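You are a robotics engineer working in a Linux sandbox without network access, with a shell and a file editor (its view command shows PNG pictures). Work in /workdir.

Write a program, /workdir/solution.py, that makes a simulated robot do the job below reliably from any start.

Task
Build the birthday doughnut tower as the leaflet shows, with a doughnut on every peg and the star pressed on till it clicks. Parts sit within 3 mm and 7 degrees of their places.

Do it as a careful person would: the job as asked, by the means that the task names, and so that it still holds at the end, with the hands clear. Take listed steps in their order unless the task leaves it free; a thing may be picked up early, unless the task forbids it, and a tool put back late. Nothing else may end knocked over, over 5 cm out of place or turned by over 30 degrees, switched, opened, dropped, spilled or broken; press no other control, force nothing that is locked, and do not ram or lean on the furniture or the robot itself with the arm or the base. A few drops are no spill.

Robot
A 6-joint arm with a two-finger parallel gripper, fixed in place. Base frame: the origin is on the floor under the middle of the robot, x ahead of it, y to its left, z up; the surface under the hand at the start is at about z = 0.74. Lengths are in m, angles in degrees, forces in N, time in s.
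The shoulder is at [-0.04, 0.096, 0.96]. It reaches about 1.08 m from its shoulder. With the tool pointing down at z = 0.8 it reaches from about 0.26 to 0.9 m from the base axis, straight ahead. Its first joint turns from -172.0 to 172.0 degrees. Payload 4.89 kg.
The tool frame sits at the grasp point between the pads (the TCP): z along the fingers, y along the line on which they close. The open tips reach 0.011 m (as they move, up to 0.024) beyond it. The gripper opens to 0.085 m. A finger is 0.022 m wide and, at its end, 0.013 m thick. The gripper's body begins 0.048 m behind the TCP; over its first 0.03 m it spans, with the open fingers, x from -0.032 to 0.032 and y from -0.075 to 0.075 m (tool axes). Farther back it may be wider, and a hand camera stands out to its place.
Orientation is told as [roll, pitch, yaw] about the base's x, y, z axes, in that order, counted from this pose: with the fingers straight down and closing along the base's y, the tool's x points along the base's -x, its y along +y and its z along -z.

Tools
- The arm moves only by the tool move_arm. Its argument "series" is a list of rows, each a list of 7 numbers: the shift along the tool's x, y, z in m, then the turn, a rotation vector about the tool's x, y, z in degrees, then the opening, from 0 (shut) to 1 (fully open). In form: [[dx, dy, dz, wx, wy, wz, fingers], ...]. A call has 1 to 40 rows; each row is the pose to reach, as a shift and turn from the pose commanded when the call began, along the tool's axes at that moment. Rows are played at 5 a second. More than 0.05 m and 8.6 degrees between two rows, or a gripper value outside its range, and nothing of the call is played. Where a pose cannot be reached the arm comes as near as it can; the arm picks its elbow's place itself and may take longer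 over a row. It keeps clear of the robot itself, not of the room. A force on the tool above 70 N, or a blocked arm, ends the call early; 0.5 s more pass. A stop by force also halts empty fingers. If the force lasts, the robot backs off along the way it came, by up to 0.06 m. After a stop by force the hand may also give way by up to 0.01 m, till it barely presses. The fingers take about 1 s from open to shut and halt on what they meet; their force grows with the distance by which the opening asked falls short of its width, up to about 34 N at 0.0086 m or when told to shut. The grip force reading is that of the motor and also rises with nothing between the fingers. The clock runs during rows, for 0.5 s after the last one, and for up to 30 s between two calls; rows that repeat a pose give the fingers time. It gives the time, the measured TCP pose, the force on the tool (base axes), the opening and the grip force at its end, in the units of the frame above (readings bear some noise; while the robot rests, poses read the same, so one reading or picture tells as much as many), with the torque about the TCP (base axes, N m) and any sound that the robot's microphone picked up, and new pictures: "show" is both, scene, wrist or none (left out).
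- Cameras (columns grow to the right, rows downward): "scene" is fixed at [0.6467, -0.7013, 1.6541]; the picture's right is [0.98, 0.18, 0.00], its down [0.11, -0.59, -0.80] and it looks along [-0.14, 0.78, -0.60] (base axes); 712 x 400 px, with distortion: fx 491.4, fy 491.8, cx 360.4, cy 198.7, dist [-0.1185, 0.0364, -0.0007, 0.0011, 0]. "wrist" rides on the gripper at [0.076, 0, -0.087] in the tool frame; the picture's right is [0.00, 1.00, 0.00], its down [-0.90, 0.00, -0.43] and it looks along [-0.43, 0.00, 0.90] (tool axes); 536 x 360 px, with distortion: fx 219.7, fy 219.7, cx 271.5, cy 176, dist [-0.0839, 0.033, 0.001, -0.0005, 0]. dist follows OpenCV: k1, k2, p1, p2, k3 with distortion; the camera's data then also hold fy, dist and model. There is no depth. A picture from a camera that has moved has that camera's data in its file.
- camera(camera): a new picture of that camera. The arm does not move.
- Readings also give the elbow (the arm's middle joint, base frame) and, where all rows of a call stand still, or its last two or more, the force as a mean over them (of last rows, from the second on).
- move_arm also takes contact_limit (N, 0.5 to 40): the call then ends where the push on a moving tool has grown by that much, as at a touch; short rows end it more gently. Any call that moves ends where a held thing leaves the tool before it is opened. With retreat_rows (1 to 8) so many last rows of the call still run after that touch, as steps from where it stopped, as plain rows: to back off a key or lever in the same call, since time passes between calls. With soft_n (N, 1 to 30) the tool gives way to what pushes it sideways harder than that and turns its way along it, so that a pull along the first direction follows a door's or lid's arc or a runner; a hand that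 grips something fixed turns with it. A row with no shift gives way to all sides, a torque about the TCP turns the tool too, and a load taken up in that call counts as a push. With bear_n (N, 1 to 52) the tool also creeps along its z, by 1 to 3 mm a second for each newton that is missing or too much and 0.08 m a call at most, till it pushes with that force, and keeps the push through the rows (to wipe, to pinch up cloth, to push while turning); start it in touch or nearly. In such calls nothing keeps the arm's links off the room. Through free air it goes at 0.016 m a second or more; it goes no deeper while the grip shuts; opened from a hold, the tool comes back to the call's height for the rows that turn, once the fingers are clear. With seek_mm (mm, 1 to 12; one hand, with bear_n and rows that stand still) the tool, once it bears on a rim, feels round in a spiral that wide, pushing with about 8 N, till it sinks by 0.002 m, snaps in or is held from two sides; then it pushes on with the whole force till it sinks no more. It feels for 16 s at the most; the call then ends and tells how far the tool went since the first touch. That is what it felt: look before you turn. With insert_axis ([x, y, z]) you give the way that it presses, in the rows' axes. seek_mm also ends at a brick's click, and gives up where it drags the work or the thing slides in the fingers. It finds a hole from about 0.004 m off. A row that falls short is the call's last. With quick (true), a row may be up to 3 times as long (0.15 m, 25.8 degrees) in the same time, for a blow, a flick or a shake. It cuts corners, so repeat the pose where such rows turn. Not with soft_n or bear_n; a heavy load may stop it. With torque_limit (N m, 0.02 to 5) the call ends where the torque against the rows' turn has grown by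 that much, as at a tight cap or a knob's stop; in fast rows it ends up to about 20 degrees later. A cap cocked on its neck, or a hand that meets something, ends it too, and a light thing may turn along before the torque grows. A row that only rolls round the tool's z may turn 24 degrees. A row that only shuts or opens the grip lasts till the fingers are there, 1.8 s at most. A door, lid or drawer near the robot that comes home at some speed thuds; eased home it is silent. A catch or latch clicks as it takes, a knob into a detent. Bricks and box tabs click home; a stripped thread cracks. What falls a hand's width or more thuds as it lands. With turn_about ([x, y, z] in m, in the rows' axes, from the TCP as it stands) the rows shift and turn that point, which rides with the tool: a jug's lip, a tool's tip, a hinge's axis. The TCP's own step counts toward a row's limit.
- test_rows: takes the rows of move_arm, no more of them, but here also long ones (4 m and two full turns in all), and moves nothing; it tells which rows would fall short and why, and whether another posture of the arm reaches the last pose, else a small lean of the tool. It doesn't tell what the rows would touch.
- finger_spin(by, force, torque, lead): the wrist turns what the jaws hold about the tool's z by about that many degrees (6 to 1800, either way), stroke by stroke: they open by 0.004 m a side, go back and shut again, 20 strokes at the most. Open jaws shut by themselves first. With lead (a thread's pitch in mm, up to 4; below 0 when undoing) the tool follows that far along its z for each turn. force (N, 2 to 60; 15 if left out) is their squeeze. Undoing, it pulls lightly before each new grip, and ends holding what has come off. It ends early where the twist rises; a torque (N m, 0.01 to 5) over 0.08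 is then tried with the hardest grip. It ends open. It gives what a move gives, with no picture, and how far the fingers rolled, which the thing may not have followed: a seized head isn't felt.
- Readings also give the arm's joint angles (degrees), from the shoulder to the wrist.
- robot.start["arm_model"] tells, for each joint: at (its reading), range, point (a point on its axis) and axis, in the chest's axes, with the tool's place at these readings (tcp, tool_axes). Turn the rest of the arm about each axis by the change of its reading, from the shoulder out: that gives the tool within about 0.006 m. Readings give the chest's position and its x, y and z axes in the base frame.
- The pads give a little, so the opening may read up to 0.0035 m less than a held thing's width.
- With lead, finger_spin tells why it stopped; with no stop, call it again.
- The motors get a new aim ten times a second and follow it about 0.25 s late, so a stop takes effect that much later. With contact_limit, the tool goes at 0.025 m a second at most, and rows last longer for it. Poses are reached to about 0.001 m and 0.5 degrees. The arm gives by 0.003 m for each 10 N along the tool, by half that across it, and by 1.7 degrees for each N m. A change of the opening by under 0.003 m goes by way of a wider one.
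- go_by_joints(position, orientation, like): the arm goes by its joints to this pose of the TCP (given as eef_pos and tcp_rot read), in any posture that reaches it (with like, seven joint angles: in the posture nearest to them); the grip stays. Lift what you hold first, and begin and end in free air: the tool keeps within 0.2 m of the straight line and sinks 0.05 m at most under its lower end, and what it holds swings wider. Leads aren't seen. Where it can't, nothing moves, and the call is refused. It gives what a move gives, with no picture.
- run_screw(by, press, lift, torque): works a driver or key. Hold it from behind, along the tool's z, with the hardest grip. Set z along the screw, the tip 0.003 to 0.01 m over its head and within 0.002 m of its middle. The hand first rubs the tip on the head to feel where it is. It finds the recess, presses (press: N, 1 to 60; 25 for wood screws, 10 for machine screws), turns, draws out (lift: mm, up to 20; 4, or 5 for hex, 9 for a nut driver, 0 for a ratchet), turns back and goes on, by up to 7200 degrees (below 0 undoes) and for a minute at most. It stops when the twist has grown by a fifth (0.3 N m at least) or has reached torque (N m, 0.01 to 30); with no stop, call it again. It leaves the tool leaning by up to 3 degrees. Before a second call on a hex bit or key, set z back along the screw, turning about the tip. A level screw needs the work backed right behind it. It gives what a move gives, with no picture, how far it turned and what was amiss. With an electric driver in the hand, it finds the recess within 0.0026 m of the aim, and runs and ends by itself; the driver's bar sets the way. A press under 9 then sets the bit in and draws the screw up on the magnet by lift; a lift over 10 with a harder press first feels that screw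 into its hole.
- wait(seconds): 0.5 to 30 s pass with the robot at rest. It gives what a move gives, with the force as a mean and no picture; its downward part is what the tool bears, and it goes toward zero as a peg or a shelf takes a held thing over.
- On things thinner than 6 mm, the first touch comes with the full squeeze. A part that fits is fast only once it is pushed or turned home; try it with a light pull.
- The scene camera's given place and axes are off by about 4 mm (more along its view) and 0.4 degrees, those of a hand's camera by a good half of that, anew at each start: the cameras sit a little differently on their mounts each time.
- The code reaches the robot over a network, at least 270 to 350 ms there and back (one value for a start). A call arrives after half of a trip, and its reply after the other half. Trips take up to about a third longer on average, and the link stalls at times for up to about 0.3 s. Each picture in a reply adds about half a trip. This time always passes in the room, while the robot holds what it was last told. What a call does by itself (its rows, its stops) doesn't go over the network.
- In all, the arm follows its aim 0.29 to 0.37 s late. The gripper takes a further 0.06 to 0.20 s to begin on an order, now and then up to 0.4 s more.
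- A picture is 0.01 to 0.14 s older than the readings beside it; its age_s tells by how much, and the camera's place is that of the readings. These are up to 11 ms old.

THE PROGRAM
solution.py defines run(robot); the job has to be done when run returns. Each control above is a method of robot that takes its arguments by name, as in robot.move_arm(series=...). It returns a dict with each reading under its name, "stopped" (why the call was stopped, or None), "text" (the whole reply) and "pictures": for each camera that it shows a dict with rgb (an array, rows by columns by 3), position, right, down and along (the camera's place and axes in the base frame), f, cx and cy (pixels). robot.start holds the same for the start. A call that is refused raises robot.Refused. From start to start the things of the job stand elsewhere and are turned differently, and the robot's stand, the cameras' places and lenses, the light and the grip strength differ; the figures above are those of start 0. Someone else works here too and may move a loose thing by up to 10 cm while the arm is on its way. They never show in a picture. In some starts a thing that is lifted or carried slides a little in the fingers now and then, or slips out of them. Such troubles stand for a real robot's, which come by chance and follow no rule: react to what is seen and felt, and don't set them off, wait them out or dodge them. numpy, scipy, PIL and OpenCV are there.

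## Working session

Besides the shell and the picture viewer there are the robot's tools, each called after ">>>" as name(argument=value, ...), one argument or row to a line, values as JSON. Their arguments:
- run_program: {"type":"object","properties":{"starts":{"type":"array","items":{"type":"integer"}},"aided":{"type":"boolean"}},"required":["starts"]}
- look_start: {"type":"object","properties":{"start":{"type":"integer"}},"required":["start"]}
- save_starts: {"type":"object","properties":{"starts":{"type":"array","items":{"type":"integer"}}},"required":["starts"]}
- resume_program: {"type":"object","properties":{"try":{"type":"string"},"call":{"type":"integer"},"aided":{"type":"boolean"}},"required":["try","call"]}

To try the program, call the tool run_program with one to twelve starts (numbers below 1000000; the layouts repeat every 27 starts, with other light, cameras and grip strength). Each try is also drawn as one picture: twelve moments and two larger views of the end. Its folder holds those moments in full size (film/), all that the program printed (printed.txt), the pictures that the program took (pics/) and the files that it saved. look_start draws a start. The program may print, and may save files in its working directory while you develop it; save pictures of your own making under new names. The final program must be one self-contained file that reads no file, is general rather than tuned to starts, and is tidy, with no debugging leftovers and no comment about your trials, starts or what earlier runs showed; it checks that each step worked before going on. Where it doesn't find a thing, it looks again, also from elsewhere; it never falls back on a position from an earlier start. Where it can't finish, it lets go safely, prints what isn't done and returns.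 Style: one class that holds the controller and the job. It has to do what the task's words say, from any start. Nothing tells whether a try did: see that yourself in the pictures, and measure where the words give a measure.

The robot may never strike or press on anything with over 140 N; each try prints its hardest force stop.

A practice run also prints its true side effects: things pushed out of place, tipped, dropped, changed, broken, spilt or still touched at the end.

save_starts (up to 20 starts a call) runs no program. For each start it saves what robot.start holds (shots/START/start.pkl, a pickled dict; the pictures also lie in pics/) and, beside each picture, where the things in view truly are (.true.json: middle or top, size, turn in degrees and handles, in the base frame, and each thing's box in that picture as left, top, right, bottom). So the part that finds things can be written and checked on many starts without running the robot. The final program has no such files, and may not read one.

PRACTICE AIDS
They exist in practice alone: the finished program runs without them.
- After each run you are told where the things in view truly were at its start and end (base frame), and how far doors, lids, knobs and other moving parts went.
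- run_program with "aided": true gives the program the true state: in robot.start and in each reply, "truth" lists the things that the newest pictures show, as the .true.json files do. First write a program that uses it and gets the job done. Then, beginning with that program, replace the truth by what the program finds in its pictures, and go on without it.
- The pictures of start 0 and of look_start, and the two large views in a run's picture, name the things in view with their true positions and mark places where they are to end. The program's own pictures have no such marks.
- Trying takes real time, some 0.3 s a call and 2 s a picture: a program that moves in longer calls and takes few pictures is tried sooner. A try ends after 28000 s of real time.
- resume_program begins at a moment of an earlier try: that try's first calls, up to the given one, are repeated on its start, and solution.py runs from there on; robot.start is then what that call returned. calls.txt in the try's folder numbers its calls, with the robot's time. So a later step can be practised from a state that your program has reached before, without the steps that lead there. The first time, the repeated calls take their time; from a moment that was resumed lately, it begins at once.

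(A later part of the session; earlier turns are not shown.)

>>> run_program(
  starts=[28,3,6,9,10,14,15,16,17,19,22,23],
  aided=true,
)

```text
start 28: the program ran to its end; ended at 1354 s after 482 calls; force stops 0; side effects: none; picture: runs/014_start28/film.png
truly, at the start (base frame, m): round tower base middle [0.509, 0.382, 0.758], turned -45.0 degrees; long pillar middle [0.699, 0.432, 0.783], turned -140.0 degrees; middle plate middle [0.757, 0.255, 0.762], turned -45.0 degrees; short pillar middle [0.488, 0.164, 0.752], turned 168.0 degrees; top plate middle [0.615, 0.091, 0.788], turned 137.0 degrees; chocolate doughnut middle [0.196, 0.566, 0.755], turned -172.0 degrees; chocolate doughnut middle [0.301, 0.566, 0.755], turned 93.0 degrees; chocolate doughnut middle [0.41, 0.923, 0.751], turned -49.0 degrees; chocolate doughnut middle [0.458, 0.619, 0.755], turned -150.0 degrees; chocolate doughnut middle [0.301, 0.462, 0.755], turned -66.0 degrees; chocolate doughnut middle [0.341, 0.707, 0.755], turned -14.0 degrees; chocolate doughnut middle [0.196, 0.671, 0.755], turned -13.0 degrees; chocolate doughnut middle [0.114, 0.746, 0.751], turned 128.0 degrees; pink doughnut middle [0.144, 0.619, 0.755], turned 135.0 degrees; pink doughnut middle [0.353, 0.514, 0.755], turned 146.0 degrees; pink doughnut middle [0.229, 0.903, 0.751], turned 93.0 degrees
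truly, at the end (base frame, m): round tower base middle [0.509, 0.382, 0.758], turned -45.0 degrees; middle plate middle [0.509, 0.382, 0.821], turned -45.0 degrees; short pillar middle [0.509, 0.382, 0.851], turned -45.0 degrees; top plate middle [0.509, 0.383, 0.899], turned 134.0 degrees; chocolate doughnut middle [0.591, 0.347, 0.767], turned 124.0 degrees; chocolate doughnut middle [0.474, 0.299, 0.767], turned 26.0 degrees; chocolate doughnut middle [0.592, 0.416, 0.767], turned 6.0 degrees; chocolate doughnut middle [0.543, 0.464, 0.767], turned -173.0 degrees; chocolate doughnut middle [0.425, 0.416, 0.767], turned -116.0 degrees; chocolate doughnut middle [0.426, 0.348, 0.767], turned 25.0 degrees; chocolate doughnut middle [0.542, 0.298, 0.767], turned -50.0 degrees; chocolate doughnut middle [0.474, 0.465, 0.767], turned 72.0 degrees; pink doughnut middle [0.456, 0.381, 0.825], turned 93.0 degrees; pink doughnut middle [0.562, 0.381, 0.825], turned 60.0 degrees; pink doughnut middle [0.509, 0.434, 0.825], turned 88.0 degrees; pink doughnut middle [0.509, 0.328, 0.825], turned 27.0 degrees
Setback: the fingers met something on the way to the chocolate.
The tower is built, and the star has clicked.

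start 3: the program ran to its end; ended at 1314 s after 469 calls; force stops 0; side effects: none; picture: runs/014_start3/film.png
truly, at the start (base frame, m): round tower base middle [0.387, 0.344, 0.758], turned 39.0 degrees; long pillar middle [0.578, 0.395, 0.783], turned 19.0 degrees; middle plate middle [0.753, 0.209, 0.762], turned -164.0 degrees; short pillar middle [0.599, 0.118, 0.77], turned 113.0 degrees; top plate middle [0.662, -0.001, 0.779], turned -88.0 degrees; chocolate doughnut middle [0.09, 0.531, 0.755], turned -172.0 degrees; chocolate doughnut middle [-0.052, 0.7, 0.751], turned -83.0 degrees; chocolate doughnut middle [0.125, 0.855, 0.751], turned -65.0 degrees; chocolate doughnut middle [0.323, 0.542, 0.755], turned 60.0 degrees; chocolate doughnut middle [0.194, 0.426, 0.755], turned -66.0 degrees; chocolate doughnut middle [0.445, 0.798, 0.751], turned -12.0 degrees; chocolate doughnut middle [0.09, 0.636, 0.755], turned -13.0 degrees; chocolate doughnut middle [0.247, 0.583, 0.755], turned -55.0 degrees; pink doughnut middle [0.037, 0.583, 0.755], turned 135.0 degrees; pink doughnut middle [0.247, 0.479, 0.755], turned 146.0 degrees; pink doughnut middle [0.194, 0.636, 0.755], turned -108.0 degrees
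truly, at the end (base frame, m): round tower base middle [0.387, 0.344, 0.758], turned 39.0 degrees; middle plate middle [0.387, 0.345, 0.821], turned -141.0 degrees; short pillar middle [0.387, 0.344, 0.851], turned 126.0 degrees; top plate middle [0.387, 0.344, 0.899], turned -54.0 degrees; chocolate doughnut middle [0.306, 0.386, 0.767], turned 138.0 degrees; chocolate doughnut middle [0.472, 0.37, 0.767], turned -106.0 degrees; chocolate doughnut middle [0.301, 0.319, 0.767], turned 156.0 degrees; chocolate doughnut middle [0.465, 0.302, 0.767], turned -20.0 degrees; chocolate doughnut middle [0.361, 0.43, 0.767], turned -111.0 degrees; chocolate doughnut middle [0.344, 0.265, 0.767], turned -32.0 degrees; chocolate doughnut middle [0.429, 0.424, 0.767], turned -86.0 degrees; chocolate doughnut middle [0.412, 0.26, 0.767], turned -123.0 degrees; pink doughnut middle [0.333, 0.35, 0.825], turned 88.0 degrees; pink doughnut middle [0.439, 0.339, 0.825], turned 72.0 degrees; pink doughnut middle [0.392, 0.398, 0.825], turned -97.0 degrees; pink doughnut middle [0.382, 0.291, 0.825], turned -178.0 degrees
The tower is built, and the star has clicked.

start 6: the program ran to its end; ended at 1225 s after 455 calls; force stops 0; side effects: none; picture: runs/014_start6/film.png
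truly, at the start (base frame, m): round tower base middle [0.393, 0.405, 0.758], turned -42.0 degrees; long pillar middle [0.692, 0.071, 0.783], turned -118.0 degrees; middle plate middle [0.651, 0.291, 0.762], turned -45.0 degrees; short pillar middle [0.487, 0.562, 0.761], turned 120.0 degrees; top plate middle [0.535, 0.183, 0.788], turned 41.0 degrees; chocolate doughnut middle [-0.029, 0.775, 0.751], turned 16.0 degrees; chocolate doughnut middle [0.194, 0.602, 0.755], turned 93.0 degrees; chocolate doughnut middle [0.084, 0.867, 0.751], turned 141.0 degrees; chocolate doughnut middle [0.351, 0.654, 0.755], turned -150.0 degrees; chocolate doughnut middle [0.194, 0.497, 0.755], turned -66.0 degrees; chocolate doughnut middle [0.386, 0.822, 0.751], turned 81.0 degrees; chocolate doughnut middle [0.09, 0.706, 0.755], turned -13.0 degrees; chocolate doughnut middle [0.177, 0.945, 0.751], turned 127.0 degrees; pink doughnut middle [0.037, 0.654, 0.755], turned 135.0 degrees; pink doughnut middle [0.192, 0.769, 0.755], turned 163.0 degrees; pink doughnut middle [0.329, 0.93, 0.751], turned 31.0 degrees
truly, at the end (base frame, m): round tower base middle [0.393, 0.405, 0.758], turned -43.0 degrees; middle plate middle [0.393, 0.405, 0.821], turned -43.0 degrees; short pillar middle [0.393, 0.405, 0.851], turned 136.0 degrees; top plate middle [0.393, 0.405, 0.899], turned 47.0 degrees; chocolate doughnut middle [0.423, 0.489, 0.767], turned -81.0 degrees; chocolate doughnut middle [0.311, 0.366, 0.767], turned 44.0 degrees; chocolate doughnut middle [0.43, 0.322, 0.767], turned 64.0 degrees; chocolate doughnut middle [0.307, 0.435, 0.767], turned 167.0 degrees; chocolate doughnut middle [0.477, 0.374, 0.767], turned -132.0 degrees; chocolate doughnut middle [0.361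, 0.32, 0.767], turned 24.0 degrees; chocolate doughnut middle [0.354, 0.486, 0.767], turned -58.0 degrees; chocolate doughnut middle [0.474, 0.442, 0.767], turned 178.0 degrees; pink doughnut middle [0.339, 0.403, 0.825], turned 88.0 degrees; pink doughnut middle [0.39, 0.458, 0.825], turned 176.0 degrees; pink doughnut middle [0.394, 0.352, 0.825], turned 41.0 degrees; pink doughnut middle [0.446, 0.406, 0.825], turned 20.0 degrees
The tower is built, and the star has clicked.

start 9: the program ran to its end; ended at 1291 s after 464 calls; force stops 0; side effects: none; picture: runs/014_start9/film.png
truly, at the start (base frame, m): round tower base middle [0.544, 0.342, 0.758], turned -134.0 degrees; long pillar middle [0.762, 0.154, 0.792], turned 158.0 degrees; middle plate middle [0.944, 0.229, 0.762], turned -59.0 degrees; short pillar middle [0.628, 0.112, 0.761], turned -152.0 degrees; top plate middle [0.815, 0.062, 0.788], turned -120.0 degrees; chocolate doughnut middle [0.267, 0.566, 0.755], turned -172.0 degrees; chocolate doughnut middle [0.57, 0.843, 0.751], turned -77.0 degrees; chocolate doughnut middle [0.45, 0.93, 0.751], turned 132.0 degrees; chocolate doughnut middle [0.697, 0.461, 0.751], turned 116.0 degrees; chocolate doughnut middle [0.13, 0.68, 0.751], turned 176.0 degrees; chocolate doughnut middle [0.18, 0.786, 0.751], turned 21.0 degrees; chocolate doughnut middle [0.407, 0.589, 0.755], turned 164.0 degrees; chocolate doughnut middle [0.29, 0.9, 0.751], turned 43.0 degrees; pink doughnut middle [0.214, 0.619, 0.755], turned 135.0 degrees; pink doughnut middle [0.368, 0.45, 0.755], turned -31.0 degrees; pink doughnut middle [0.341, 0.717, 0.755], turned 38.0 degrees
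truly, at the end (base frame, m): round tower base middle [0.544, 0.342, 0.758], turned -134.0 degrees; middle plate middle [0.544, 0.341, 0.821], turned -44.0 degrees; top plate middle [0.543, 0.341, 0.899], turned -131.0 degrees; chocolate doughnut middle [0.511, 0.257, 0.767], turned 120.0 degrees; chocolate doughnut middle [0.461, 0.305, 0.767], turned 170.0 degrees; chocolate doughnut middle [0.625, 0.378, 0.767], turned 1.0 degrees; chocolate doughnut middle [0.58, 0.258, 0.767], turned 100.0 degrees; chocolate doughnut middle [0.576, 0.425, 0.767], turned 131.0 degrees; chocolate doughnut middle [0.627, 0.308, 0.767], turned -60.0 degrees; chocolate doughnut middle [0.459, 0.374, 0.767], turned 137.0 degrees; chocolate doughnut middle [0.506, 0.423, 0.767], turned -20.0 degrees; pink doughnut middle [0.596, 0.342, 0.825], turned 83.0 degrees; pink doughnut middle [0.49, 0.34, 0.825], turned -79.0 degrees; pink doughnut middle [0.543, 0.394, 0.825], turned 66.0 degrees; pink doughnut middle [0.544, 0.288, 0.825], turned -169.0 degrees; white doughnut middle [0.543, 0.342, 0.889], turned -143.0 degrees
Setback: the star does not seem to sit in its place.
The tower is built, and the star has clicked.

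start 10: the program ran to its end; ended at 1272 s after 485 calls; force stops 0; side effects: none; picture: runs/014_start10/film.png
truly, at the start (base frame, m): round tower base middle [0.474, 0.417, 0.758], turned -45.0 degrees; long pillar middle [0.487, 0.178, 0.783], turned 118.0 degrees; middle plate middle [0.815, 0.267, 0.762], turned -51.0 degrees; short pillar middle [0.816, 0.092, 0.761], turned -1.0 degrees; top plate middle [0.589, 0.221, 0.788], turned -17.0 degrees; chocolate doughnut middle [0.161, 0.602, 0.755], turned -172.0 degrees; chocolate doughnut middle [0.265, 0.602, 0.755], turned 93.0 degrees; chocolate doughnut middle [0.213, 0.759, 0.755], turned -161.0 degrees; chocolate doughnut middle [0.602, 0.553, 0.751], turned 125.0 degrees; chocolate doughnut middle [0.265, 0.497, 0.755], turned -66.0 degrees; chocolate doughnut middle [0.265, 0.811, 0.755], turned 51.0 degrees; chocolate doughnut middle [0.062, 0.736, 0.751], turned 55.0 degrees; chocolate doughnut middle [0.164, 0.846, 0.751], turned -34.0 degrees; pink doughnut middle [0.108, 0.654, 0.755], turned 135.0 degrees; pink doughnut middle [0.317, 0.549, 0.755], turned 146.0 degrees; pink doughnut middle [0.364, 0.94, 0.751], turned -90.0 degrees
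truly, at the end (base frame, m): round tower base middle [0.474, 0.417, 0.758], turned -45.0 degrees; middle plate middle [0.474, 0.418, 0.821], turned -45.0 degrees; short pillar middle [0.474, 0.418, 0.851], turned 44.0 degrees; top plate middle [0.474, 0.417, 0.899], turned 44.0 degrees; chocolate doughnut middle [0.438, 0.334, 0.767], turned 124.0 degrees; chocolate doughnut middle [0.391, 0.451, 0.767], turned 52.0 degrees; chocolate doughnut middle [0.508, 0.334, 0.767], turned -168.0 degrees; chocolate doughnut middle [0.508, 0.5, 0.767], turned 115.0 degrees; chocolate doughnut middle [0.556, 0.383, 0.767], turned -130.0 degrees; chocolate doughnut middle [0.39, 0.382, 0.767], turned 143.0 degrees; chocolate doughnut middle [0.439, 0.5, 0.767], turned 16.0 degrees; chocolate doughnut middle [0.557, 0.452, 0.767], turned -31.0 degrees; pink doughnut middle [0.473, 0.47, 0.825], turned 92.0 degrees; pink doughnut middle [0.421, 0.418, 0.825], turned 72.0 degrees; pink doughnut middle [0.474, 0.364, 0.825], turned -77.0 degrees; pink doughnut middle [0.526, 0.418, 0.825], turned -113.0 degrees
The tower is built, and the star has clicked.

start 14: the program ran to its end; ended at 1400 s after 478 calls; force stops 0; side effects: none; picture: runs/014_start14/film.png
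truly, at the start (base frame, m): round tower base middle [0.454, 0.411, 0.758], turned -46.0 degrees; long pillar middle [0.736, 0.062, 0.783], turned -108.0 degrees; middle plate middle [0.775, 0.247, 0.762], turned 45.0 degrees; short pillar middle [0.678, 0.477, 0.761], turned -144.0 degrees; top plate middle [0.641, 0.076, 0.788], turned 134.0 degrees; chocolate doughnut middle [0.161, 0.602, 0.755], turned -172.0 degrees; chocolate doughnut middle [0.213, 0.759, 0.755], turned -161.0 degrees; chocolate doughnut middle [0.422, 0.654, 0.755], turned -150.0 degrees; chocolate doughnut middle [0.322, 0.532, 0.755], turned -142.0 degrees; chocolate doughnut middle [0.265, 0.811, 0.755], turned 51.0 degrees; chocolate doughnut middle [0.067, 0.81, 0.751], turned -144.0 degrees; chocolate doughnut middle [0.51, 0.827, 0.751], turned 133.0 degrees; pink doughnut middle [0.108, 0.654, 0.755], turned 135.0 degrees; pink doughnut middle [0.225, 0.929, 0.751], turned -47.0 degrees; pink doughnut middle [0.352, 0.869, 0.751], turned 10.0 degrees; pink doughnut middle [0.37, 0.706, 0.755], turned 157.0 degrees
truly, at the end (base frame, m): round tower base middle [0.454, 0.411, 0.758], turned -46.0 degrees; middle plate middle [0.455, 0.412, 0.821], turned 44.0 degrees; top plate middle [0.453, 0.411, 0.899], turned 131.0 degrees; chocolate doughnut middle [0.536, 0.375, 0.767], turned 124.0 degrees; chocolate doughnut middle [0.42, 0.494, 0.767], turned 62.0 degrees; chocolate doughnut middle [0.371, 0.447, 0.767], turned -120.0 degrees; chocolate doughnut middle [0.486, 0.327, 0.767], turned 140.0 degrees; chocolate doughnut middle [0.369, 0.377, 0.767], turned 124.0 degrees; chocolate doughnut middle [0.418, 0.329, 0.767], turned 41.0 degrees; chocolate doughnut middle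 [0.488, 0.493, 0.767], turned 149.0 degrees; chocolate doughnut middle [0.538, 0.443, 0.767], turned -115.0 degrees; pink doughnut middle [0.4, 0.411, 0.825], turned 95.0 degrees; pink doughnut middle [0.453, 0.358, 0.825], turned -48.0 degrees; pink doughnut middle [0.506, 0.411, 0.825], turned -49.0 degrees; pink doughnut middle [0.454, 0.464, 0.825], turned 139.0 degrees; white doughnut middle [0.452, 0.411, 0.889], turned -144.0 degrees
Setback: the long pillar slipped out of the fingers.
Setback: the long pillar slipped out of the fingers.
The tower is built, and the star has clicked.

start 15: the program ran to its end; ended at 1400 s after 524 calls; force stops 0; side effects: none; picture: runs/014_start15/film.png
truly, at the start (base frame, m): round tower base middle [0.509, 0.382, 0.758], turned -45.0 degrees; long pillar middle [0.569, 0.553, 0.783], turned 167.0 degrees; middle plate middle [0.757, 0.255, 0.762], turned -45.0 degrees; short pillar middle [0.751, -0.012, 0.761], turned -67.0 degrees; top plate middle [0.808, 0.064, 0.779], turned 69.0 degrees; chocolate doughnut middle [0.196, 0.566, 0.755], turned -172.0 degrees; chocolate doughnut middle [0.196, 0.822, 0.751], turned 41.0 degrees; chocolate doughnut middle [0.53, 0.82, 0.751], turned 28.0 degrees; chocolate doughnut middle [0.431, 0.57, 0.755], turned -168.0 degrees; chocolate doughnut middle [0.301, 0.462, 0.755], turned -66.0 degrees; chocolate doughnut middle [0.297, 0.755, 0.755], turned -73.0 degrees; chocolate doughnut middle [0.196, 0.671, 0.755], turned -13.0 degrees; chocolate doughnut middle [0.427, 0.865, 0.751], turned 87.0 degrees; pink doughnut middle [0.144, 0.619, 0.755], turned 135.0 degrees; pink doughnut middle [0.353, 0.514, 0.755], turned 146.0 degrees; pink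 doughnut middle [0.343, 0.958, 0.751], turned -87.0 degrees
truly, at the end (base frame, m): round tower base middle [0.509, 0.382, 0.758], turned -45.0 degrees; middle plate middle [0.509, 0.383, 0.821], turned -48.0 degrees; short pillar middle [0.509, 0.383, 0.851], turned -48.0 degrees; top plate middle [0.509, 0.383, 0.899], turned 41.0 degrees; chocolate doughnut middle [0.591, 0.347, 0.767], turned 120.0 degrees; chocolate doughnut middle [0.543, 0.299, 0.767], turned -27.0 degrees; chocolate doughnut middle [0.592, 0.417, 0.767], turned -70.0 degrees; chocolate doughnut middle [0.474, 0.299, 0.767], turned 101.0 degrees; chocolate doughnut middle [0.426, 0.417, 0.767], turned -123.0 degrees; chocolate doughnut middle [0.474, 0.465, 0.767], turned -96.0 degrees; chocolate doughnut middle [0.543, 0.465, 0.767], turned -58.0 degrees; chocolate doughnut middle [0.425, 0.347, 0.767], turned 121.0 degrees; pink doughnut middle [0.455, 0.384, 0.825], turned 90.0 degrees; pink doughnut middle [0.561, 0.38, 0.825], turned 61.0 degrees; pink doughnut middle [0.506, 0.331, 0.825], turned 114.0 degrees; pink doughnut middle [0.51, 0.435, 0.825], turned -170.0 degrees
Setback: the chocolate slipped out of the fingers.
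The tower is built, and the star has clicked.

start 16: the program ran to its end; ended at 1396 s after 486 calls; force stops 0; side effects: none; picture: runs/014_start16/film.png
truly, at the start (base frame, m): round tower base middle [0.5, 0.315, 0.758], turned -46.0 degrees; long pillar middle [0.617, 0.426, 0.783], turned -73.0 degrees; middle plate middle [0.789, 0.095, 0.762], turned -141.0 degrees; short pillar middle [0.673, 0.052, 0.77], turned -133.0 degrees; top plate middle [0.748, -0.06, 0.779], turned -174.0 degrees; chocolate doughnut middle [0.176, 0.496, 0.755], turned -172.0 degrees; chocolate doughnut middle [0.281, 0.496, 0.755], turned 93.0 degrees; chocolate doughnut middle [0.403, 0.873, 0.751], turned -90.0 degrees; chocolate doughnut middle [0.497, 0.644, 0.751], turned -135.0 degrees; chocolate doughnut middle [0.281, 0.391, 0.755], turned -66.0 degrees; chocolate doughnut middle [0.266, 0.679, 0.755], turned 42.0 degrees; chocolate doughnut middle [0.176, 0.6, 0.755], turned -13.0 degrees; chocolate doughnut middle [0.341, 0.607, 0.755], turned 105.0 degrees; pink doughnut middle [0.124, 0.548, 0.755], turned 135.0 degrees; pink doughnut middle [0.354, 0.443, 0.755], turned 128.0 degrees; pink doughnut middle [0.102, 0.631, 0.751], turned 37.0 degrees
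truly, at the end (base frame, m): round tower base middle [0.5, 0.315, 0.758], turned -46.0 degrees; middle plate middle [0.501, 0.315, 0.821], turned -138.0 degrees; short pillar middle [0.5, 0.315, 0.851], turned -47.0 degrees; top plate middle [0.5, 0.315, 0.899], turned -135.0 degrees; chocolate doughnut middle [0.535, 0.398, 0.767], turned 121.0 degrees; chocolate doughnut middle [0.466, 0.399, 0.767], turned 75.0 degrees; chocolate doughnut middle [0.583, 0.348, 0.767], turned 143.0 degrees; chocolate doughnut middle [0.416, 0.281, 0.767], turned 159.0 degrees; chocolate doughnut middle [0.464, 0.233, 0.767], turned -41.0 degrees; chocolate doughnut middle [0.582, 0.28, 0.767], turned -28.0 degrees; chocolate doughnut middle [0.417, 0.351, 0.767], turned -84.0 degrees; chocolate doughnut middle [0.532, 0.232, 0.767], turned 57.0 degrees; pink doughnut middle [0.554, 0.313, 0.825], turned 95.0 degrees; pink doughnut middle [0.446, 0.317, 0.825], turned 107.0 degrees; pink doughnut middle [0.502, 0.37, 0.825], turned 8.0 degrees; pink doughnut middle [0.497, 0.263, 0.825], turned -175.0 degrees
Setback: the fingers did not get the pink.
Setback: the white is not where it was.
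The tower is built, and the star has clicked.

start 17: the program ran to its end; ended at 1338 s after 479 calls; force stops 0; side effects: none; picture: runs/014_start17/film.png
truly, at the start (base frame, m): round tower base middle [0.474, 0.346, 0.758], turned -45.0 degrees; long pillar middle [0.823, 0.126, 0.783], turned 10.0 degrees; middle plate middle [0.731, 0.231, 0.762], turned -45.0 degrees; short pillar middle [0.468, 0.131, 0.752], turned -16.0 degrees; top plate middle [0.698, 0.063, 0.788], turned 35.0 degrees; chocolate doughnut middle [0.161, 0.531, 0.755], turned -172.0 degrees; chocolate doughnut middle [0.366, 0.65, 0.755], turned 143.0 degrees; chocolate doughnut middle [0.222, 0.899, 0.751], turned -3.0 degrees; chocolate doughnut middle [0.422, 0.583, 0.755], turned -150.0 degrees; chocolate doughnut middle [0.265, 0.426, 0.755], turned -66.0 degrees; chocolate doughnut middle [0.291, 0.735, 0.755], turned -28.0 degrees; chocolate doughnut middle [0.161, 0.636, 0.755], turned -13.0 degrees; chocolate doughnut middle [0.317, 0.583, 0.755], turned -55.0 degrees; pink doughnut middle [0.108, 0.583, 0.755], turned 135.0 degrees; pink doughnut middle [0.317, 0.479, 0.755], turned 146.0 degrees; pink doughnut middle [0.461, 0.739, 0.751], turned -8.0 degrees
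truly, at the end (base frame, m): round tower base middle [0.474, 0.347, 0.758], turned -45.0 degrees; middle plate middle [0.474, 0.347, 0.821], turned -45.0 degrees; top plate middle [0.474, 0.346, 0.899], turned 44.0 degrees; chocolate doughnut middle [0.438, 0.263, 0.767], turned 110.0 degrees; chocolate doughnut middle [0.439, 0.43, 0.767], turned 134.0 degrees; chocolate doughnut middle [0.556, 0.382, 0.767], turned -171.0 degrees; chocolate doughnut middle [0.507, 0.264, 0.767], turned 149.0 degrees; chocolate doughnut middle [0.389, 0.381, 0.767], turned -119.0 degrees; chocolate doughnut middle [0.39, 0.312, 0.767], turned 9.0 degrees; chocolate doughnut middle [0.507, 0.43, 0.767], turned -84.0 degrees; chocolate doughnut middle [0.556, 0.313, 0.767], turned -80.0 degrees; pink doughnut middle [0.42, 0.346, 0.825], turned 90.0 degrees; pink doughnut middle [0.526, 0.346, 0.825], turned 61.0 degrees; pink doughnut middle [0.473, 0.4, 0.825], turned 24.0 degrees; pink doughnut middle [0.473, 0.293, 0.825], turned 151.0 degrees; white doughnut middle [0.471, 0.346, 0.889], turned -152.0 degrees
The tower is built, and the star has clicked.

start 19: the program ran to its end; ended at 1378 s after 473 calls; force stops 0; side effects: none; picture: runs/014_start19/film.png
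truly, at the start (base frame, m): round tower base middle [0.442, 0.402, 0.758], turned -45.0 degrees; long pillar middle [0.613, 0.139, 0.792], turned 114.0 degrees; middle plate middle [0.746, 0.283, 0.762], turned -48.0 degrees; short pillar middle [0.772, 0.103, 0.752], turned 161.0 degrees; top plate middle [0.664, 0.069, 0.788], turned -52.0 degrees; chocolate doughnut middle [0.161, 0.602, 0.755], turned -172.0 degrees; chocolate doughnut middle [0.392, 0.602, 0.755], turned -137.0 degrees; chocolate doughnut middle [0.213, 0.759, 0.755], turned -161.0 degrees; chocolate doughnut middle [0.464, 0.826, 0.751], turned 13.0 degrees; chocolate doughnut middle [0.265, 0.497, 0.755], turned -66.0 degrees; chocolate doughnut middle [0.293, 0.795, 0.755], turned 144.0 degrees; chocolate doughnut middle [0.095, 0.818, 0.751], turned -75.0 degrees; chocolate doughnut middle [0.317, 0.654, 0.755], turned -55.0 degrees; pink doughnut middle [0.108, 0.654, 0.755], turned 135.0 degrees; pink doughnut middle [0.633, 0.488, 0.751], turned -127.0 degrees; pink doughnut middle [0.227, 0.976, 0.751], turned -35.0 degrees
truly, at the end (base frame, m): round tower base middle [0.442, 0.402, 0.758], turned -45.0 degrees; middle plate middle [0.442, 0.401, 0.821], turned -46.0 degrees; short pillar middle [0.442, 0.402, 0.851], turned 135.0 degrees; top plate middle [0.443, 0.402, 0.899], turned -44.0 degrees; chocolate doughnut middle [0.358, 0.366, 0.767], turned 133.0 degrees; chocolate doughnut middle [0.408, 0.484, 0.767], turned -145.0 degrees; chocolate doughnut middle [0.477, 0.485, 0.767], turned 110.0 degrees; chocolate doughnut middle [0.525, 0.436, 0.767], turned 67.0 degrees; chocolate doughnut middle [0.525, 0.367, 0.767], turned -133.0 degrees; chocolate doughnut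 middle [0.406, 0.318, 0.767], turned 77.0 degrees; chocolate doughnut middle [0.476, 0.318, 0.767], turned -144.0 degrees; chocolate doughnut middle [0.359, 0.436, 0.767], turned -68.0 degrees; pink doughnut middle [0.495, 0.4, 0.825], turned 86.0 degrees; pink doughnut middle [0.442, 0.454, 0.825], turned -73.0 degrees; pink doughnut middle [0.442, 0.348, 0.825], turned -39.0 degrees; pink doughnut middle [0.389, 0.403, 0.825], turned 37.0 degrees
The tower is built, and the star has clicked.

start 22: the program ran to its end; ended at 1363 s after 511 calls; force stops 0; side effects: none; picture: runs/014_start22/film.png
truly, at the start (base frame, m): round tower base middle [0.544, 0.417, 0.758], turned -45.0 degrees; long pillar middle [0.619, 0.598, 0.783], turned -125.0 degrees; middle plate middle [0.888, 0.277, 0.762], turned -45.0 degrees; short pillar middle [0.649, 0.17, 0.77], turned 83.0 degrees; top plate middle [0.708, 0.11, 0.788], turned -97.0 degrees; chocolate doughnut middle [0.077, 0.737, 0.751], turned 105.0 degrees; chocolate doughnut middle [0.336, 0.602, 0.755], turned 93.0 degrees; chocolate doughnut middle [0.284, 0.759, 0.755], turned -161.0 degrees; chocolate doughnut middle [0.455, 0.641, 0.755], turned 127.0 degrees; chocolate doughnut middle [0.336, 0.497, 0.755], turned -66.0 degrees; chocolate doughnut middle [0.336, 0.811, 0.755], turned 51.0 degrees; chocolate doughnut middle [0.203, 0.841, 0.751], turned 155.0 degrees; chocolate doughnut middle [0.185, 0.634, 0.755], turned -104.0 degrees; pink doughnut middle [0.296, 0.944, 0.751], turned -69.0 degrees; pink doughnut middle [0.388, 0.549, 0.755], turned 146.0 degrees; pink doughnut middle [0.397, 0.735, 0.755], turned 69.0 degrees
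truly, at the end (base frame, m): round tower base middle [0.545, 0.417, 0.758], turned -45.0 degrees; middle plate middle [0.545, 0.417, 0.821], turned -45.0 degrees; top plate middle [0.545, 0.417, 0.899], turned -43.0 degrees; chocolate doughnut middle [0.579, 0.499, 0.767], turned 52.0 degrees; chocolate doughnut middle [0.628, 0.381, 0.767], turned 27.0 degrees; chocolate doughnut middle [0.579, 0.333, 0.767], turned -140.0 degrees; chocolate doughnut middle [0.511, 0.499, 0.767], turned 126.0 degrees; chocolate doughnut middle [0.461, 0.45, 0.767], turned -34.0 degrees; chocolate doughnut middle [0.629, 0.451, 0.767], turned 146.0 degrees; chocolate doughnut middle [0.462, 0.382, 0.767], turned -178.0 degrees; chocolate doughnut middle [0.51, 0.333, 0.767], turned -141.0 degrees; pink doughnut middle [0.545, 0.363, 0.825], turned -59.0 degrees; pink doughnut middle [0.599, 0.418, 0.825], turned 58.0 degrees; pink doughnut middle [0.492, 0.416, 0.825], turned 49.0 degrees; pink doughnut middle [0.544, 0.468, 0.825], turned 154.0 degrees; white doughnut middle [0.544, 0.417, 0.889], turned -152.0 degrees
The tower is built, and the star has clicked.

start 23: the program ran to its end; ended at 1369 s after 495 calls; force stops 0; side effects: none; picture: runs/014_start23/film.png
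truly, at the start (base frame, m): round tower base middle [0.438, 0.453, 0.758], turned -45.0 degrees; long pillar middle [0.282, 0.382, 0.783], turned -95.0 degrees; middle plate middle [0.687, 0.326, 0.762], turned -45.0 degrees; short pillar middle [0.622, 0.465, 0.752], turned 74.0 degrees; top plate middle [0.73, 0.133, 0.779], turned -43.0 degrees; chocolate doughnut middle [0.139, 0.608, 0.755], turned -63.0 degrees; chocolate doughnut middle [0.339, 0.907, 0.751], turned 96.0 degrees; chocolate doughnut middle [0.177, 0.794, 0.755], turned -161.0 degrees; chocolate doughnut middle [0.387, 0.689, 0.755], turned -150.0 degrees; chocolate doughnut middle [0.23, 0.532, 0.755], turned -66.0 degrees; chocolate doughnut middle [0.266, 0.968, 0.751], turned -33.0 degrees; chocolate doughnut middle [0.125, 0.742, 0.755], turned -13.0 degrees; chocolate doughnut middle [0.282, 0.689, 0.755], turned -55.0 degrees; pink doughnut middle [0.073, 0.689, 0.755], turned 135.0 degrees; pink doughnut middle [0.282, 0.585, 0.755], turned 146.0 degrees; pink doughnut middle [0.23, 0.742, 0.755], turned -108.0 degrees
truly, at the end (base frame, m): round tower base middle [0.438, 0.453, 0.758], turned -45.0 degrees; middle plate middle [0.439, 0.453, 0.821], turned -46.0 degrees; short pillar middle [0.439, 0.453, 0.851], turned -46.0 degrees; top plate middle [0.439, 0.454, 0.899], turned -46.0 degrees; chocolate doughnut middle [0.354, 0.488, 0.767], turned -72.0 degrees; chocolate doughnut middle [0.356, 0.417, 0.767], turned 119.0 degrees; chocolate doughnut middle [0.472, 0.37, 0.767], turned 113.0 degrees; chocolate doughnut middle [0.472, 0.536, 0.767], turned 147.0 degrees; chocolate doughnut middle [0.403, 0.535, 0.767], turned -84.0 degrees; chocolate doughnut middle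 [0.523, 0.486, 0.767], turned 8.0 degrees; chocolate doughnut middle [0.521, 0.418, 0.767], turned -33.0 degrees; chocolate doughnut middle [0.403, 0.369, 0.767], turned -109.0 degrees; pink doughnut middle [0.385, 0.454, 0.825], turned 97.0 degrees; pink doughnut middle [0.491, 0.453, 0.825], turned 67.0 degrees; pink doughnut middle [0.439, 0.506, 0.825], turned -85.0 degrees; pink doughnut middle [0.438, 0.4, 0.825], turned -180.0 degrees
The tower is built, and the star has clicked.
```

```bash
cd /workdir && cat v/o1.txt; for s in 28 3 6 9 10 14 15 16 17 19 22 23; do echo "== $s"; grep -E "PRINT S|STOPPED|NOT CONF|HEARD|NONE|LOCATE|False" runs/014_start$s/dev.txt | cut -c1-150; done
```

```text
1 214 chocolate [468.25 982.3  751.5 ] reach 1.06 gap leaflet 50 wall 50 things 50 aside False 1s
1 214 chocolate [ 443.49 1007.8   751.5 ] reach 1.08 gap leaflet 50 wall 50 things 50 aside False 1s
== 1 80 dear 0
== 5 96 dear 0
8 301 pink [602.4 916.7 751.5] reach 1.07 gap leaflet 50 wall 50 things 50 aside False 1s
8 301 pink [594.81 931.2  751.5 ] reach 1.07 gap leaflet 50 wall 50 things 50 aside False 1s
== 8 96 dear 0
== 11 88 dear 0
20 219 chocolate [574.16 931.33 751.5 ] reach 1.06 gap leaflet 50 wall 50 things 50 aside False 1s
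20 219 chocolate [558.53 962.01 751.5 ] reach 1.08 gap leaflet 50 wall 50 things 50 aside False 1s
== 20 84 dear 0
== 18 92 dear 0
24 212 chocolate [550.22 892.6  760.5 ] reach 1.02 gap leaflet 42 wall 50 things 50 aside False 1s
== 24 88 dear 0
2 198 chocolate [655.55 797.19 760.5 ] reach 1.00 gap leaflet 50 wall 50 things 50 aside False 6s
2 487 star [905.46  22.69 776.  ] reach 0.85 gap leaflet 50 wall 50 things 50 aside False 5s
2 487 star [1013.04  121.83  776.  ] reach 0.96 gap leaflet 50 wall 50 things 50 aside False 6s
2 487 star [911.82  30.1  776.  ] reach 0.85 gap leaflet 50 wall 50 things 50 aside False 5s
2 487 star [970.22 104.07 776.  ] reach 0.92 gap leaflet 50 wall 50 things 50 aside False 7s
== 2 92 dear 0
== 4 92 dear 0
== 12 100 dear 0
== 21 96 dear 0
== 7 93 dear 0
== 28
 53   188   74 plan star [631.7 338.8 756.9] NONE
133   417   82 PRINT Setback: the fingers met something on the way to the chocolate. (last fit 0.78 [-0.5  0.5 -0.5])
470  1322  113 HEARD snap
== 3
457  1282  108 HEARD snap
== 6
443  1194   89 HEARD snap
== 9
446  1241  101 HEARD snap
451  1250  101   sits False star 0 [-4.   0.3  0.1] tilt 5 yaw -0.3 score 0.52 
451  1250  101   NOT CONFIRMED star score 0.44
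451  1250  101 PRINT Setback: the star does not seem to sit in its place. (last fit 0.44 [-2.4  2.  -1.4])
== 10
473  1242   92 HEARD snap
== 14
 40   158   62 PRINT Setback: the long pillar slipped out of the fingers. (last fit 0.44 [0.1 0.3 0.8])
 55   217   67 STOPPED stopped in row 26: the held thing left the tool; the commanded pose is now the measured one [-0.2, -0.2, 0.2]
 55   217   67 PRINT Setback: the long pillar slipped out of the fingers. (last fit 0.45 [-0.2 -0.1  1.6])
466  1365  115 HEARD snap
== 15
197   594   77 STOPPED stopped in row 5: the held thing left the tool; the commanded pose is now the measured one [0.2, 0.1, 0.0]
197   594   77 PRINT Setback: the chocolate slipped out of the fingers. (last fit 0.83 [ 0.3  0.3 -0.9])
431  1162   95   LOCATE score 0.73 [-0.3 -0.1] [0. 0.] ERR [ 0.1  0.4 -0.2] tilt 0/0 yaw -0.0
512  1368  102 HEARD snap
== 16
286   848   79 PRINT Setback: the fingers did not get the pink. (last fit 0.78 [ 0.   0.1 -0.1])
409  1166   87 PRINT Setback: the white is not where it was. (last fit 0.26 [-0.3  1.  -0. ])
474  1363   94 HEARD snap
== 17
329   938   90 plan short pillar [471.  133.5 753.6] NONE
329   938   91 plan short pillar [471.  133.5 753.6] NONE
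467  1307  106 HEARD snap
== 19
350  1030   96   tower False score 0.23 [-0.3 -0.4]
356  1051   96   LOCATE score 0.75 [ 0.1 -0.5] [0. 0.] ERR [ 0.  -0.6  0.1] tilt 0/0 yaw -0.1
461  1347  106 HEARD snap
== 22
212   618   78   sits False chocolate 5 [-1.9  0.9  0.6] tilt 0 yaw -40.4 score 0.76 ERR [ 1.2 -0.8  0.9] tilt 0/0
212   618   78   NOT CONFIRMED chocolate score 0.76
218   637   78   sits False chocolate 5 [-2.1  0.8  0.6] tilt 0 yaw -36.7 score 0.75 ERR [ 1.4 -0.8  0.9] tilt 0/0
499  1331  100 HEARD snap
== 23
205   582   72   tower False score 0.58 [-2.2  0.2]
211   599   73   LOCATE score 0.69 [-0.2  0.1] [0. 0.] ERR [0.6 0.5 0.1] tilt 0/0 yaw -0.1
229   642   74   tower False score 0.70 [-1.8  1.2]
235   657   75   LOCATE score 0.71 [-0.5  0.1] [0. 0.] ERR [0.6 0.5 0.1] tilt 0/0 yaw -0.1
235   657   76   sits False chocolate 4 [2.2 0.4 0.9] tilt 0 yaw -20.0 score 0.83 ERR [-0.1  1.2  1.1] tilt 0/0
235   657   76   NOT CONFIRMED chocolate score 0.83
241   678   77   sits False chocolate 4 [1.9 0.3 0.8] tilt 0 yaw -22.2 score 0.82 ERR [0.2 1.1 1. ] tilt 0/0
483  1338   98 HEARD snap
```

```bash
cd /workdir && for s in 17 14; do echo == $s; awk '/plan top/{p=1} p' runs/014_start$s/dev.txt | grep -v "lower 3 N: [189]" | cut -c1-140 | head -48; done; echo; grep -A9 "plan middle" runs/014_start15/dev.txt runs/014_start16/dev.txt -h | cut -c1-140; grep -h "sits.*long\|sits.*middle" runs/014_start1[56]/dev.txt | cut -c1-140
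```

```text
== 17
371  1063   95 plan top plate [697.   64.1 793. ] cost 0.0+0.0+0.1 w 10/26/19 tilts 0 0 tcp [ 0.   0.  58.5]
374  1072   95   standoff score 0.93 [ 0.7 -0.4  0.1] ERR [-0.4  0.7  0.6] tilt 0/0
378  1081   95   grip w 9.9 d [-0.  -0.   0.2] [-0.1 -0.4  0. ] score 0.21 ERR [0.4 0.3 0.1] tilt 0/0
380  1088   95   grip w 9.9 d [0.  0.  0.7] [ 0.   0.2 -0. ] score 0.64 ERR [ 0.3 -0.2  0.8] tilt 0/0
380  1088   96   tower True score 0.83 [-0.4 -0. ]
397  1114   96   lower 3 N: -1.1 [1.  0.1] [0.0, 0.1, 1.0]
400  1119   96   lower 3 N: -1.1 [1.1 0.3] [0.5, -0.3, 0.7]
401  1120   96   lower 15 N: -1.2 [1.5 0.4] [0.0, -0.8, 6.8]
405  1127   96   sits True top plate 0 [ 0.3 -0.9 -0.4] tilt 0 yaw 14.9 score 0.93 ERR [-0.5  0.9  0.3] tilt 0/0
411  1149   96   tower True score 0.77 [-0.2 -0.2]
411  1149   96   tower True score 0.87 [-0.5 -0.1]
411  1149   96   sits True top plate 0 [ 0.2 -1.  -0.1] tilt 0 yaw 15.9 score 0.94 ERR [-0.3  0.9  0.7] tilt 0/0
411  1149   97 plan white [211.9 479.  757.3] cost 0.0+0.0+0.0 w 55/71/64 tilts 0 0 tcp [ 0.   0.  24.7]
414  1158   97   standoff score 0.81 [ 0.6  0.7 -0.3] 
418  1167   97   grip w 55.7 d [0.  0.  0.2] [-0.  -0.1  0. ] score 0.28 
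420  1174   97   grip w 55.7 d [-0.   0.   0.7] [ 0.  -0.1 -0. ] score 0.24 
420  1174   97   tower True score 0.86 [-0.5 -0. ]
422  1181   97   lower 3 N: -0.1 [0.5 0.8] [-0.3, 0.3, 0.0]
424  1184   97   centred after 2 [-0.6 -0.2  0.9]
428  1191   97   sits True white 0 [1.4 0.4 1.2] tilt 0 yaw -20.0 score 0.76 
434  1210   98 stock [430, 432, 434] [ 72.6 723.3] lacking {}
434  1210   98     white [ 72.7 722.5 752.9] tilt 0 score 0.88 
434  1210   98 plan white [ 72.7 722.5 752.9] cost 0.0+0.0+0.3 w 55/71/64 tilts 0 0 tcp [ 0.   0.  24.7]
437  1221  100   standoff score 0.82 [-0.1  0.3  0.6] 
441  1229  100   grip w 53.9 d [ 0.1 -0.   0.9] [-0.  -0.3 -0. ] score 0.17 
443  1240  104   grip w 53.9 d [ 0.1 -0.   0.8] [ 0.  -0.4 -0. ] score 0.25 
443  1240  104   tower True score 0.85 [-0.3  0. ]
445  1246  104   lower 3 N: 0.1 [0.5 0.1] [-0.2, -0.4, 0.7]
445  1246  104   centred after 0 [0.5 0.1 0. ]
449  1253  104   sits True white 1 [0.8 0.4 1.3] tilt 0 yaw -19.8 score 0.84 
455  1273  104   tower True score 0.76 [0.2 0.1]
455  1273  104   tower True score 0.83 [-0.5 -0.1]
455  1273  105   sits True white 0 [1.5 0.7 1.2] tilt 0 yaw -18.0 score 0.71 
455  1273  105   sits True white 1 [0.9 0.7 1.2] tilt 0 yaw -20.7 score 0.76 
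455  1273  106 plan star [411.6 195.  776.5] cost 0.0+0.1+0.6 w 6/22/15 tilts 0 0 tcp [ 0.   0.  58.4]
459  1288  106   standoff score 0.64 [ 0.   0.  -0.1] 
463  1297  106   grip w 6.1 d [-0.  -0.   0.1] [ 0.  -0.2  0. ] score 0.15 
465  1303  106   grip w 6.1 d [-0.  -0.  -0.1] [-0. -0. -0.] score 0.20 
465  1303  106   tower True score 0.83 [-0.4 -0.1]
467  1307  106 HEARD snap
467  1307  106   lower 3 N: 0.0 [-0.6  0.2] [1.1, 0.9, -0.2]
468  1308  106   lower 15 N: -0.1 [-0.9  0.4] [1.0, 0.0, 9.5]
472  1316  106   sits True star 0 [-0.1  0.5 -0.4] tilt 0 yaw 0.3 score 0.49 
478  1335  107   tower True score 0.75 [-0.4 -0.2]
478  1335  107   tower True score 0.82 [-0.5 -0.2]
478  1335  107   sits True star 0 [-0.1  0.2 -0.1] tilt 0 yaw -0.5 score 0.64 
478  1335  107 PRINT The tower is built, and the star has clicked. (last fit 0.64 [-0.1 -0.2 -0. ])
479  1338  107 END
== 14
390  1158  108 plan top plate [640.3  76.6 793.1] cost 0.0+0.0+0.1 w 10/26/19 tilts 0 0 tcp [ 0.   0.  58.5]
393  1168  108   standoff score 0.93 [ 0.2  0.1 -0.4] ERR [-0.6  0.7  0.2] tilt 0/0
397  1177  108   grip w 10.0 d [-0.1 -0.   0.3] [ 0.  -0.3  0. ] score 0.32 ERR [0.7 0.5 0.8] tilt 0/0
399  1184  109   grip w 10.0 d [ 0.1 -0.   0.2] [-0.   0.3  0. ] score 0.38 ERR [ 0.1 -0.   0.8] tilt 0/0
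399  1184  109   tower True score 0.85 [-0.5 -0.3]
404  1193  109   lower 3 N: -0.4 [1.  0.3] [-0.1, -0.8, 0.3]
407  1198  109   lower 3 N: -0.4 [1.9 0.4] [0.3, -0.5, -0.1]
408  1199  109   lower 15 N: -0.6 [2.2 0.6] [-1.1, -1.1, 10.6]
412  1206  109   sits True top plate 0 [-0.  -1.1  0.8] tilt 0 yaw 29.8 score 0.92 ERR [-1.5 -0.1  1.1] tilt 0/0
418  1227  109   tower True score 0.72 [-0.4 -0.2]
418  1227  109   tower True score 0.88 [-0.4 -0.1]
418  1227  110   sits True top plate 0 [-0.4 -1.7  0.1] tilt 0 yaw 30.4 score 0.94 ERR [-0.9  0.   0.4] tilt 0/0
418  1227  110 plan white [212.2 549.6 756.5] cost 0.0+0.0+0.0 w 55/71/64 tilts 0 0 tcp [ 0.   0.  24.7]
421  1236  110   standoff score 0.82 [ 0.4  0.3 -0.3] 
425  1246  110   grip w 55.6 d [0.1 0.  0.1] [-0.  -0.2 -0. ] score 0.30 
427  1253  110   grip w 55.6 d [ 0.  -0.   0.3] [ 0.  -0.1 -0. ] score 0.21 
427  1253  110   tower True score 0.88 [-0.4 -0.1]
429  1260  110   lower 3 N: 0.3 [ 0.4 -0.3] [0.3, 0.0, 1.5]
429  1260  110   centred after 0 [ 0.5 -0.2  0.1]
433  1268  110   sits True white 0 [0.6 0.  0.8] tilt 0 yaw -8.7 score 0.76 
433  1268  110 plan white [212.3 654.6 756.6] cost 0.0+0.0+0.3 w 55/71/64 tilts 0 0 tcp [ 0.   0.  24.7]
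436  1276  111   standoff score 0.83 [-0.1 -0.1  0.1] 
440  1285  111   grip w 55.5 d [0.  0.  1.3] [-0.  -0.2  0. ] score 0.27 ERR [0.1 0.2 0.7] tilt 0/0
442  1292  111   grip w 55.5 d [ 0.  -0.   0.2] [ 0.  -0.4  0. ] score 0.30 
442  1292  111   tower True score 0.86 [-0.4  0. ]
444  1299  111   lower 3 N: -0.1 [-0.1 -0.2] [0.5, -0.3, 0.7]
444  1299  111   centred after 0 [-0.2 -0.2 -0. ]
448  1306  111   sits True white 1 [0.6 0.9 1.7] tilt 0 yaw -10.5 score 0.85 
454  1324  111   tower True score 0.86 [-0.5  0. ]
454  1324  112   tower True score 0.77 [ 0.4 -0.1]
454  1324  112   sits True white 0 [0.6 0.4 0.9] tilt 0 yaw -10.7 score 0.67 
454  1324  112   sits True white 1 [0.7 0.7 1. ] tilt 0 yaw -7.0 score 0.80 
454  1324  114 plan star [597.4 375.6 754.5] cost 3.8+2.1+5.4 w 18/34/60 tilts 9 75 tcp [ -5.5 -20.4  15.7]
458  1342  114   standoff score 0.88 [-0.1 -0.2 -0.3] 
462  1350  114   grip w 17.7 d [-0.   0.   0.1] [ 0. -0. -0.] score 0.02 
464  1361  115   grip w 17.7 d [ 0.7 -0.   0.2] [ 0.   0.1 -0. ] score 0.04 
464  1361  115   tower True score 0.58 [1.5 0.8]
466  1365  115 HEARD snap
466  1365  115   lower 3 N: 0.1 [0.1 0.4] [-0.2, 0.4, -0.6]
467  1367  115   lower 15 N: -0.2 [-0.6  0.1] [-1.4, -0.5, 10.5]
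471  1374  115   sits True star 0 [ 0.6 -0.   0.3] tilt 0 yaw 0.9 score 0.88 
477  1397  115   tower True score 0.74 [-0.3 -0.1]
477  1397  115   tower True score 0.81 [-0.6  0. ]
477  1397  116   sits True star 0 [ 0.9  0.  -0.3] tilt 0 yaw 0.6 score 0.61 
477  1397  116 PRINT The tower is built, and the star has clicked. (last fit 0.61 [ 0.1 -0.1 -0. ])
478  1400  116 END

232   703   85 plan middle plate [757.1 255.8 754.9] cost 0.0+0.0+0.0 w 30/46/39 tilts 0 0 tcp [ 0.   0.  33.2]
235   714   85   standoff score 0.98 [ 0.1 -0.  -0.2] ERR [ 0.2  0.7 -0.3] tilt 0/0 yaw 0.0
239   723   86   grip w 30.3 d [ 0.2  0.  -0.1] [ 0.   0.1 -0. ] score 0.40 ERR [0.2 0.4 0.1] tilt 0/0 yaw 0.1
241   731   86   grip w 30.3 d [-0.2 -0.   0. ] [ 0.  -0.2 -0.1] score 0.45 ERR [-0.  -0.7 -0.1] tilt 0/0 yaw 0.2
241   731   86   tower True score 0.92 [-0.2 -0. ]
243   737   86   lower 3 N: -0.1 [0.8 0.5] [0.2, 0.0, -0.2]
244   738   86   lower 15 N: -0.2 [0.8 0.5] [-1.7, -1.3, 5.6]
248   746   86   sits True middle plate 0 [ 0.4 -0.8 -0.1] tilt 0 yaw 0.2 score 0.95 ERR [-0.6  0.2 -0.3] tilt 0/0 yaw 0.1
254   767   86   tower True score 0.79 [0.2 0.2]
254   767   86   tower True score 0.90 [-0.4  0.2]
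--
221   656   76 plan middle plate [788.4  95.3 755.5] cost 0.0+0.0+0.0 w 30/46/39 tilts 0 0 tcp [ 0.   0.  33.2]
224   670   76   standoff score 0.97 [-0.1 -0.1 -0.2] ERR [-0.6  0.2  0.3] tilt 0/0 yaw 0.2
228   679   76   grip w 30.1 d [-0.1  0.   0. ] [-0.1 -0.2  0.1] score 0.46 ERR [ 0.6 -0.2 -0.2] tilt 0/0 yaw 0.1
230   689   76   grip w 30.1 d [ 0.  -0.  -0.2] [ 0. -0. -0.] score 0.44 ERR [ 1.3 -0.  -0.5] tilt 0/0 yaw 0.1
230   689   76   tower True score 0.85 [-0.2 -0. ]
232   696   76   lower 3 N: -0.0 [0.5 1.1] [-0.5, -0.5, 0.6]
233   697   76   lower 15 N: -0.0 [0.7 1.1] [-1.5, -1.6, 9.2]
237   705   76   sits True middle plate 0 [ 0.2 -1.1  0. ] tilt 0 yaw 0.1 score 0.93 ERR [-0.9  0.1  0.3] tilt 0/0 yaw 0.1
243   726   77   tower True score 0.71 [-0.3  0.6]
243   726   77   tower True score 0.85 [-0.4  0.5]
 47   169   62   sits True long pillar 0 [0.2 0.9 1.9] tilt 0 yaw 0.9 score 0.74 ERR [-0.7 -0.2  2.2] tilt 0/0 yaw 0.9
 53   190   63   sits True long pillar 0 [ 0.1 -0.1  0.1] tilt 0 yaw 0.8 score 0.78 ERR [0.1 0.5 0.4] tilt 0/0 yaw 0.8
248   746   86   sits True middle plate 0 [ 0.4 -0.8 -0.1] tilt 0 yaw 0.2 score 0.95 ERR [-0.6  0.2 -0.3] tilt 0/0 yaw 0.1
254   767   87   sits True middle plate 0 [ 0.3 -0.9 -0. ] tilt 0 yaw 0.1 score 0.95 ERR [-0.5  0.2 -0.3] tilt 0/0 yaw 0.0
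 47   168   57   sits True long pillar 0 [-0.2  0.1  0.7] tilt 0 yaw 1.1 score 0.73 ERR [-1.5  0.   1.5] tilt 0/0 yaw 1.2
 53   190   58   sits True long pillar 0 [-0.2 -0.3  0.1] tilt 0 yaw -0.0 score 0.76 ERR [-1.1  0.3  0.9] tilt 0/0 yaw 0.1
237   705   76   sits True middle plate 0 [ 0.2 -1.1  0. ] tilt 0 yaw 0.1 score 0.93 ERR [-0.9  0.1  0.3] tilt 0/0 yaw 0.1
243   726   77   sits True middle plate 0 [ 0.7 -0.9  0.1] tilt 0 yaw -0.1 score 0.93 ERR [-1.3  0.3  0.4] tilt 0/0 yaw -0.0
```

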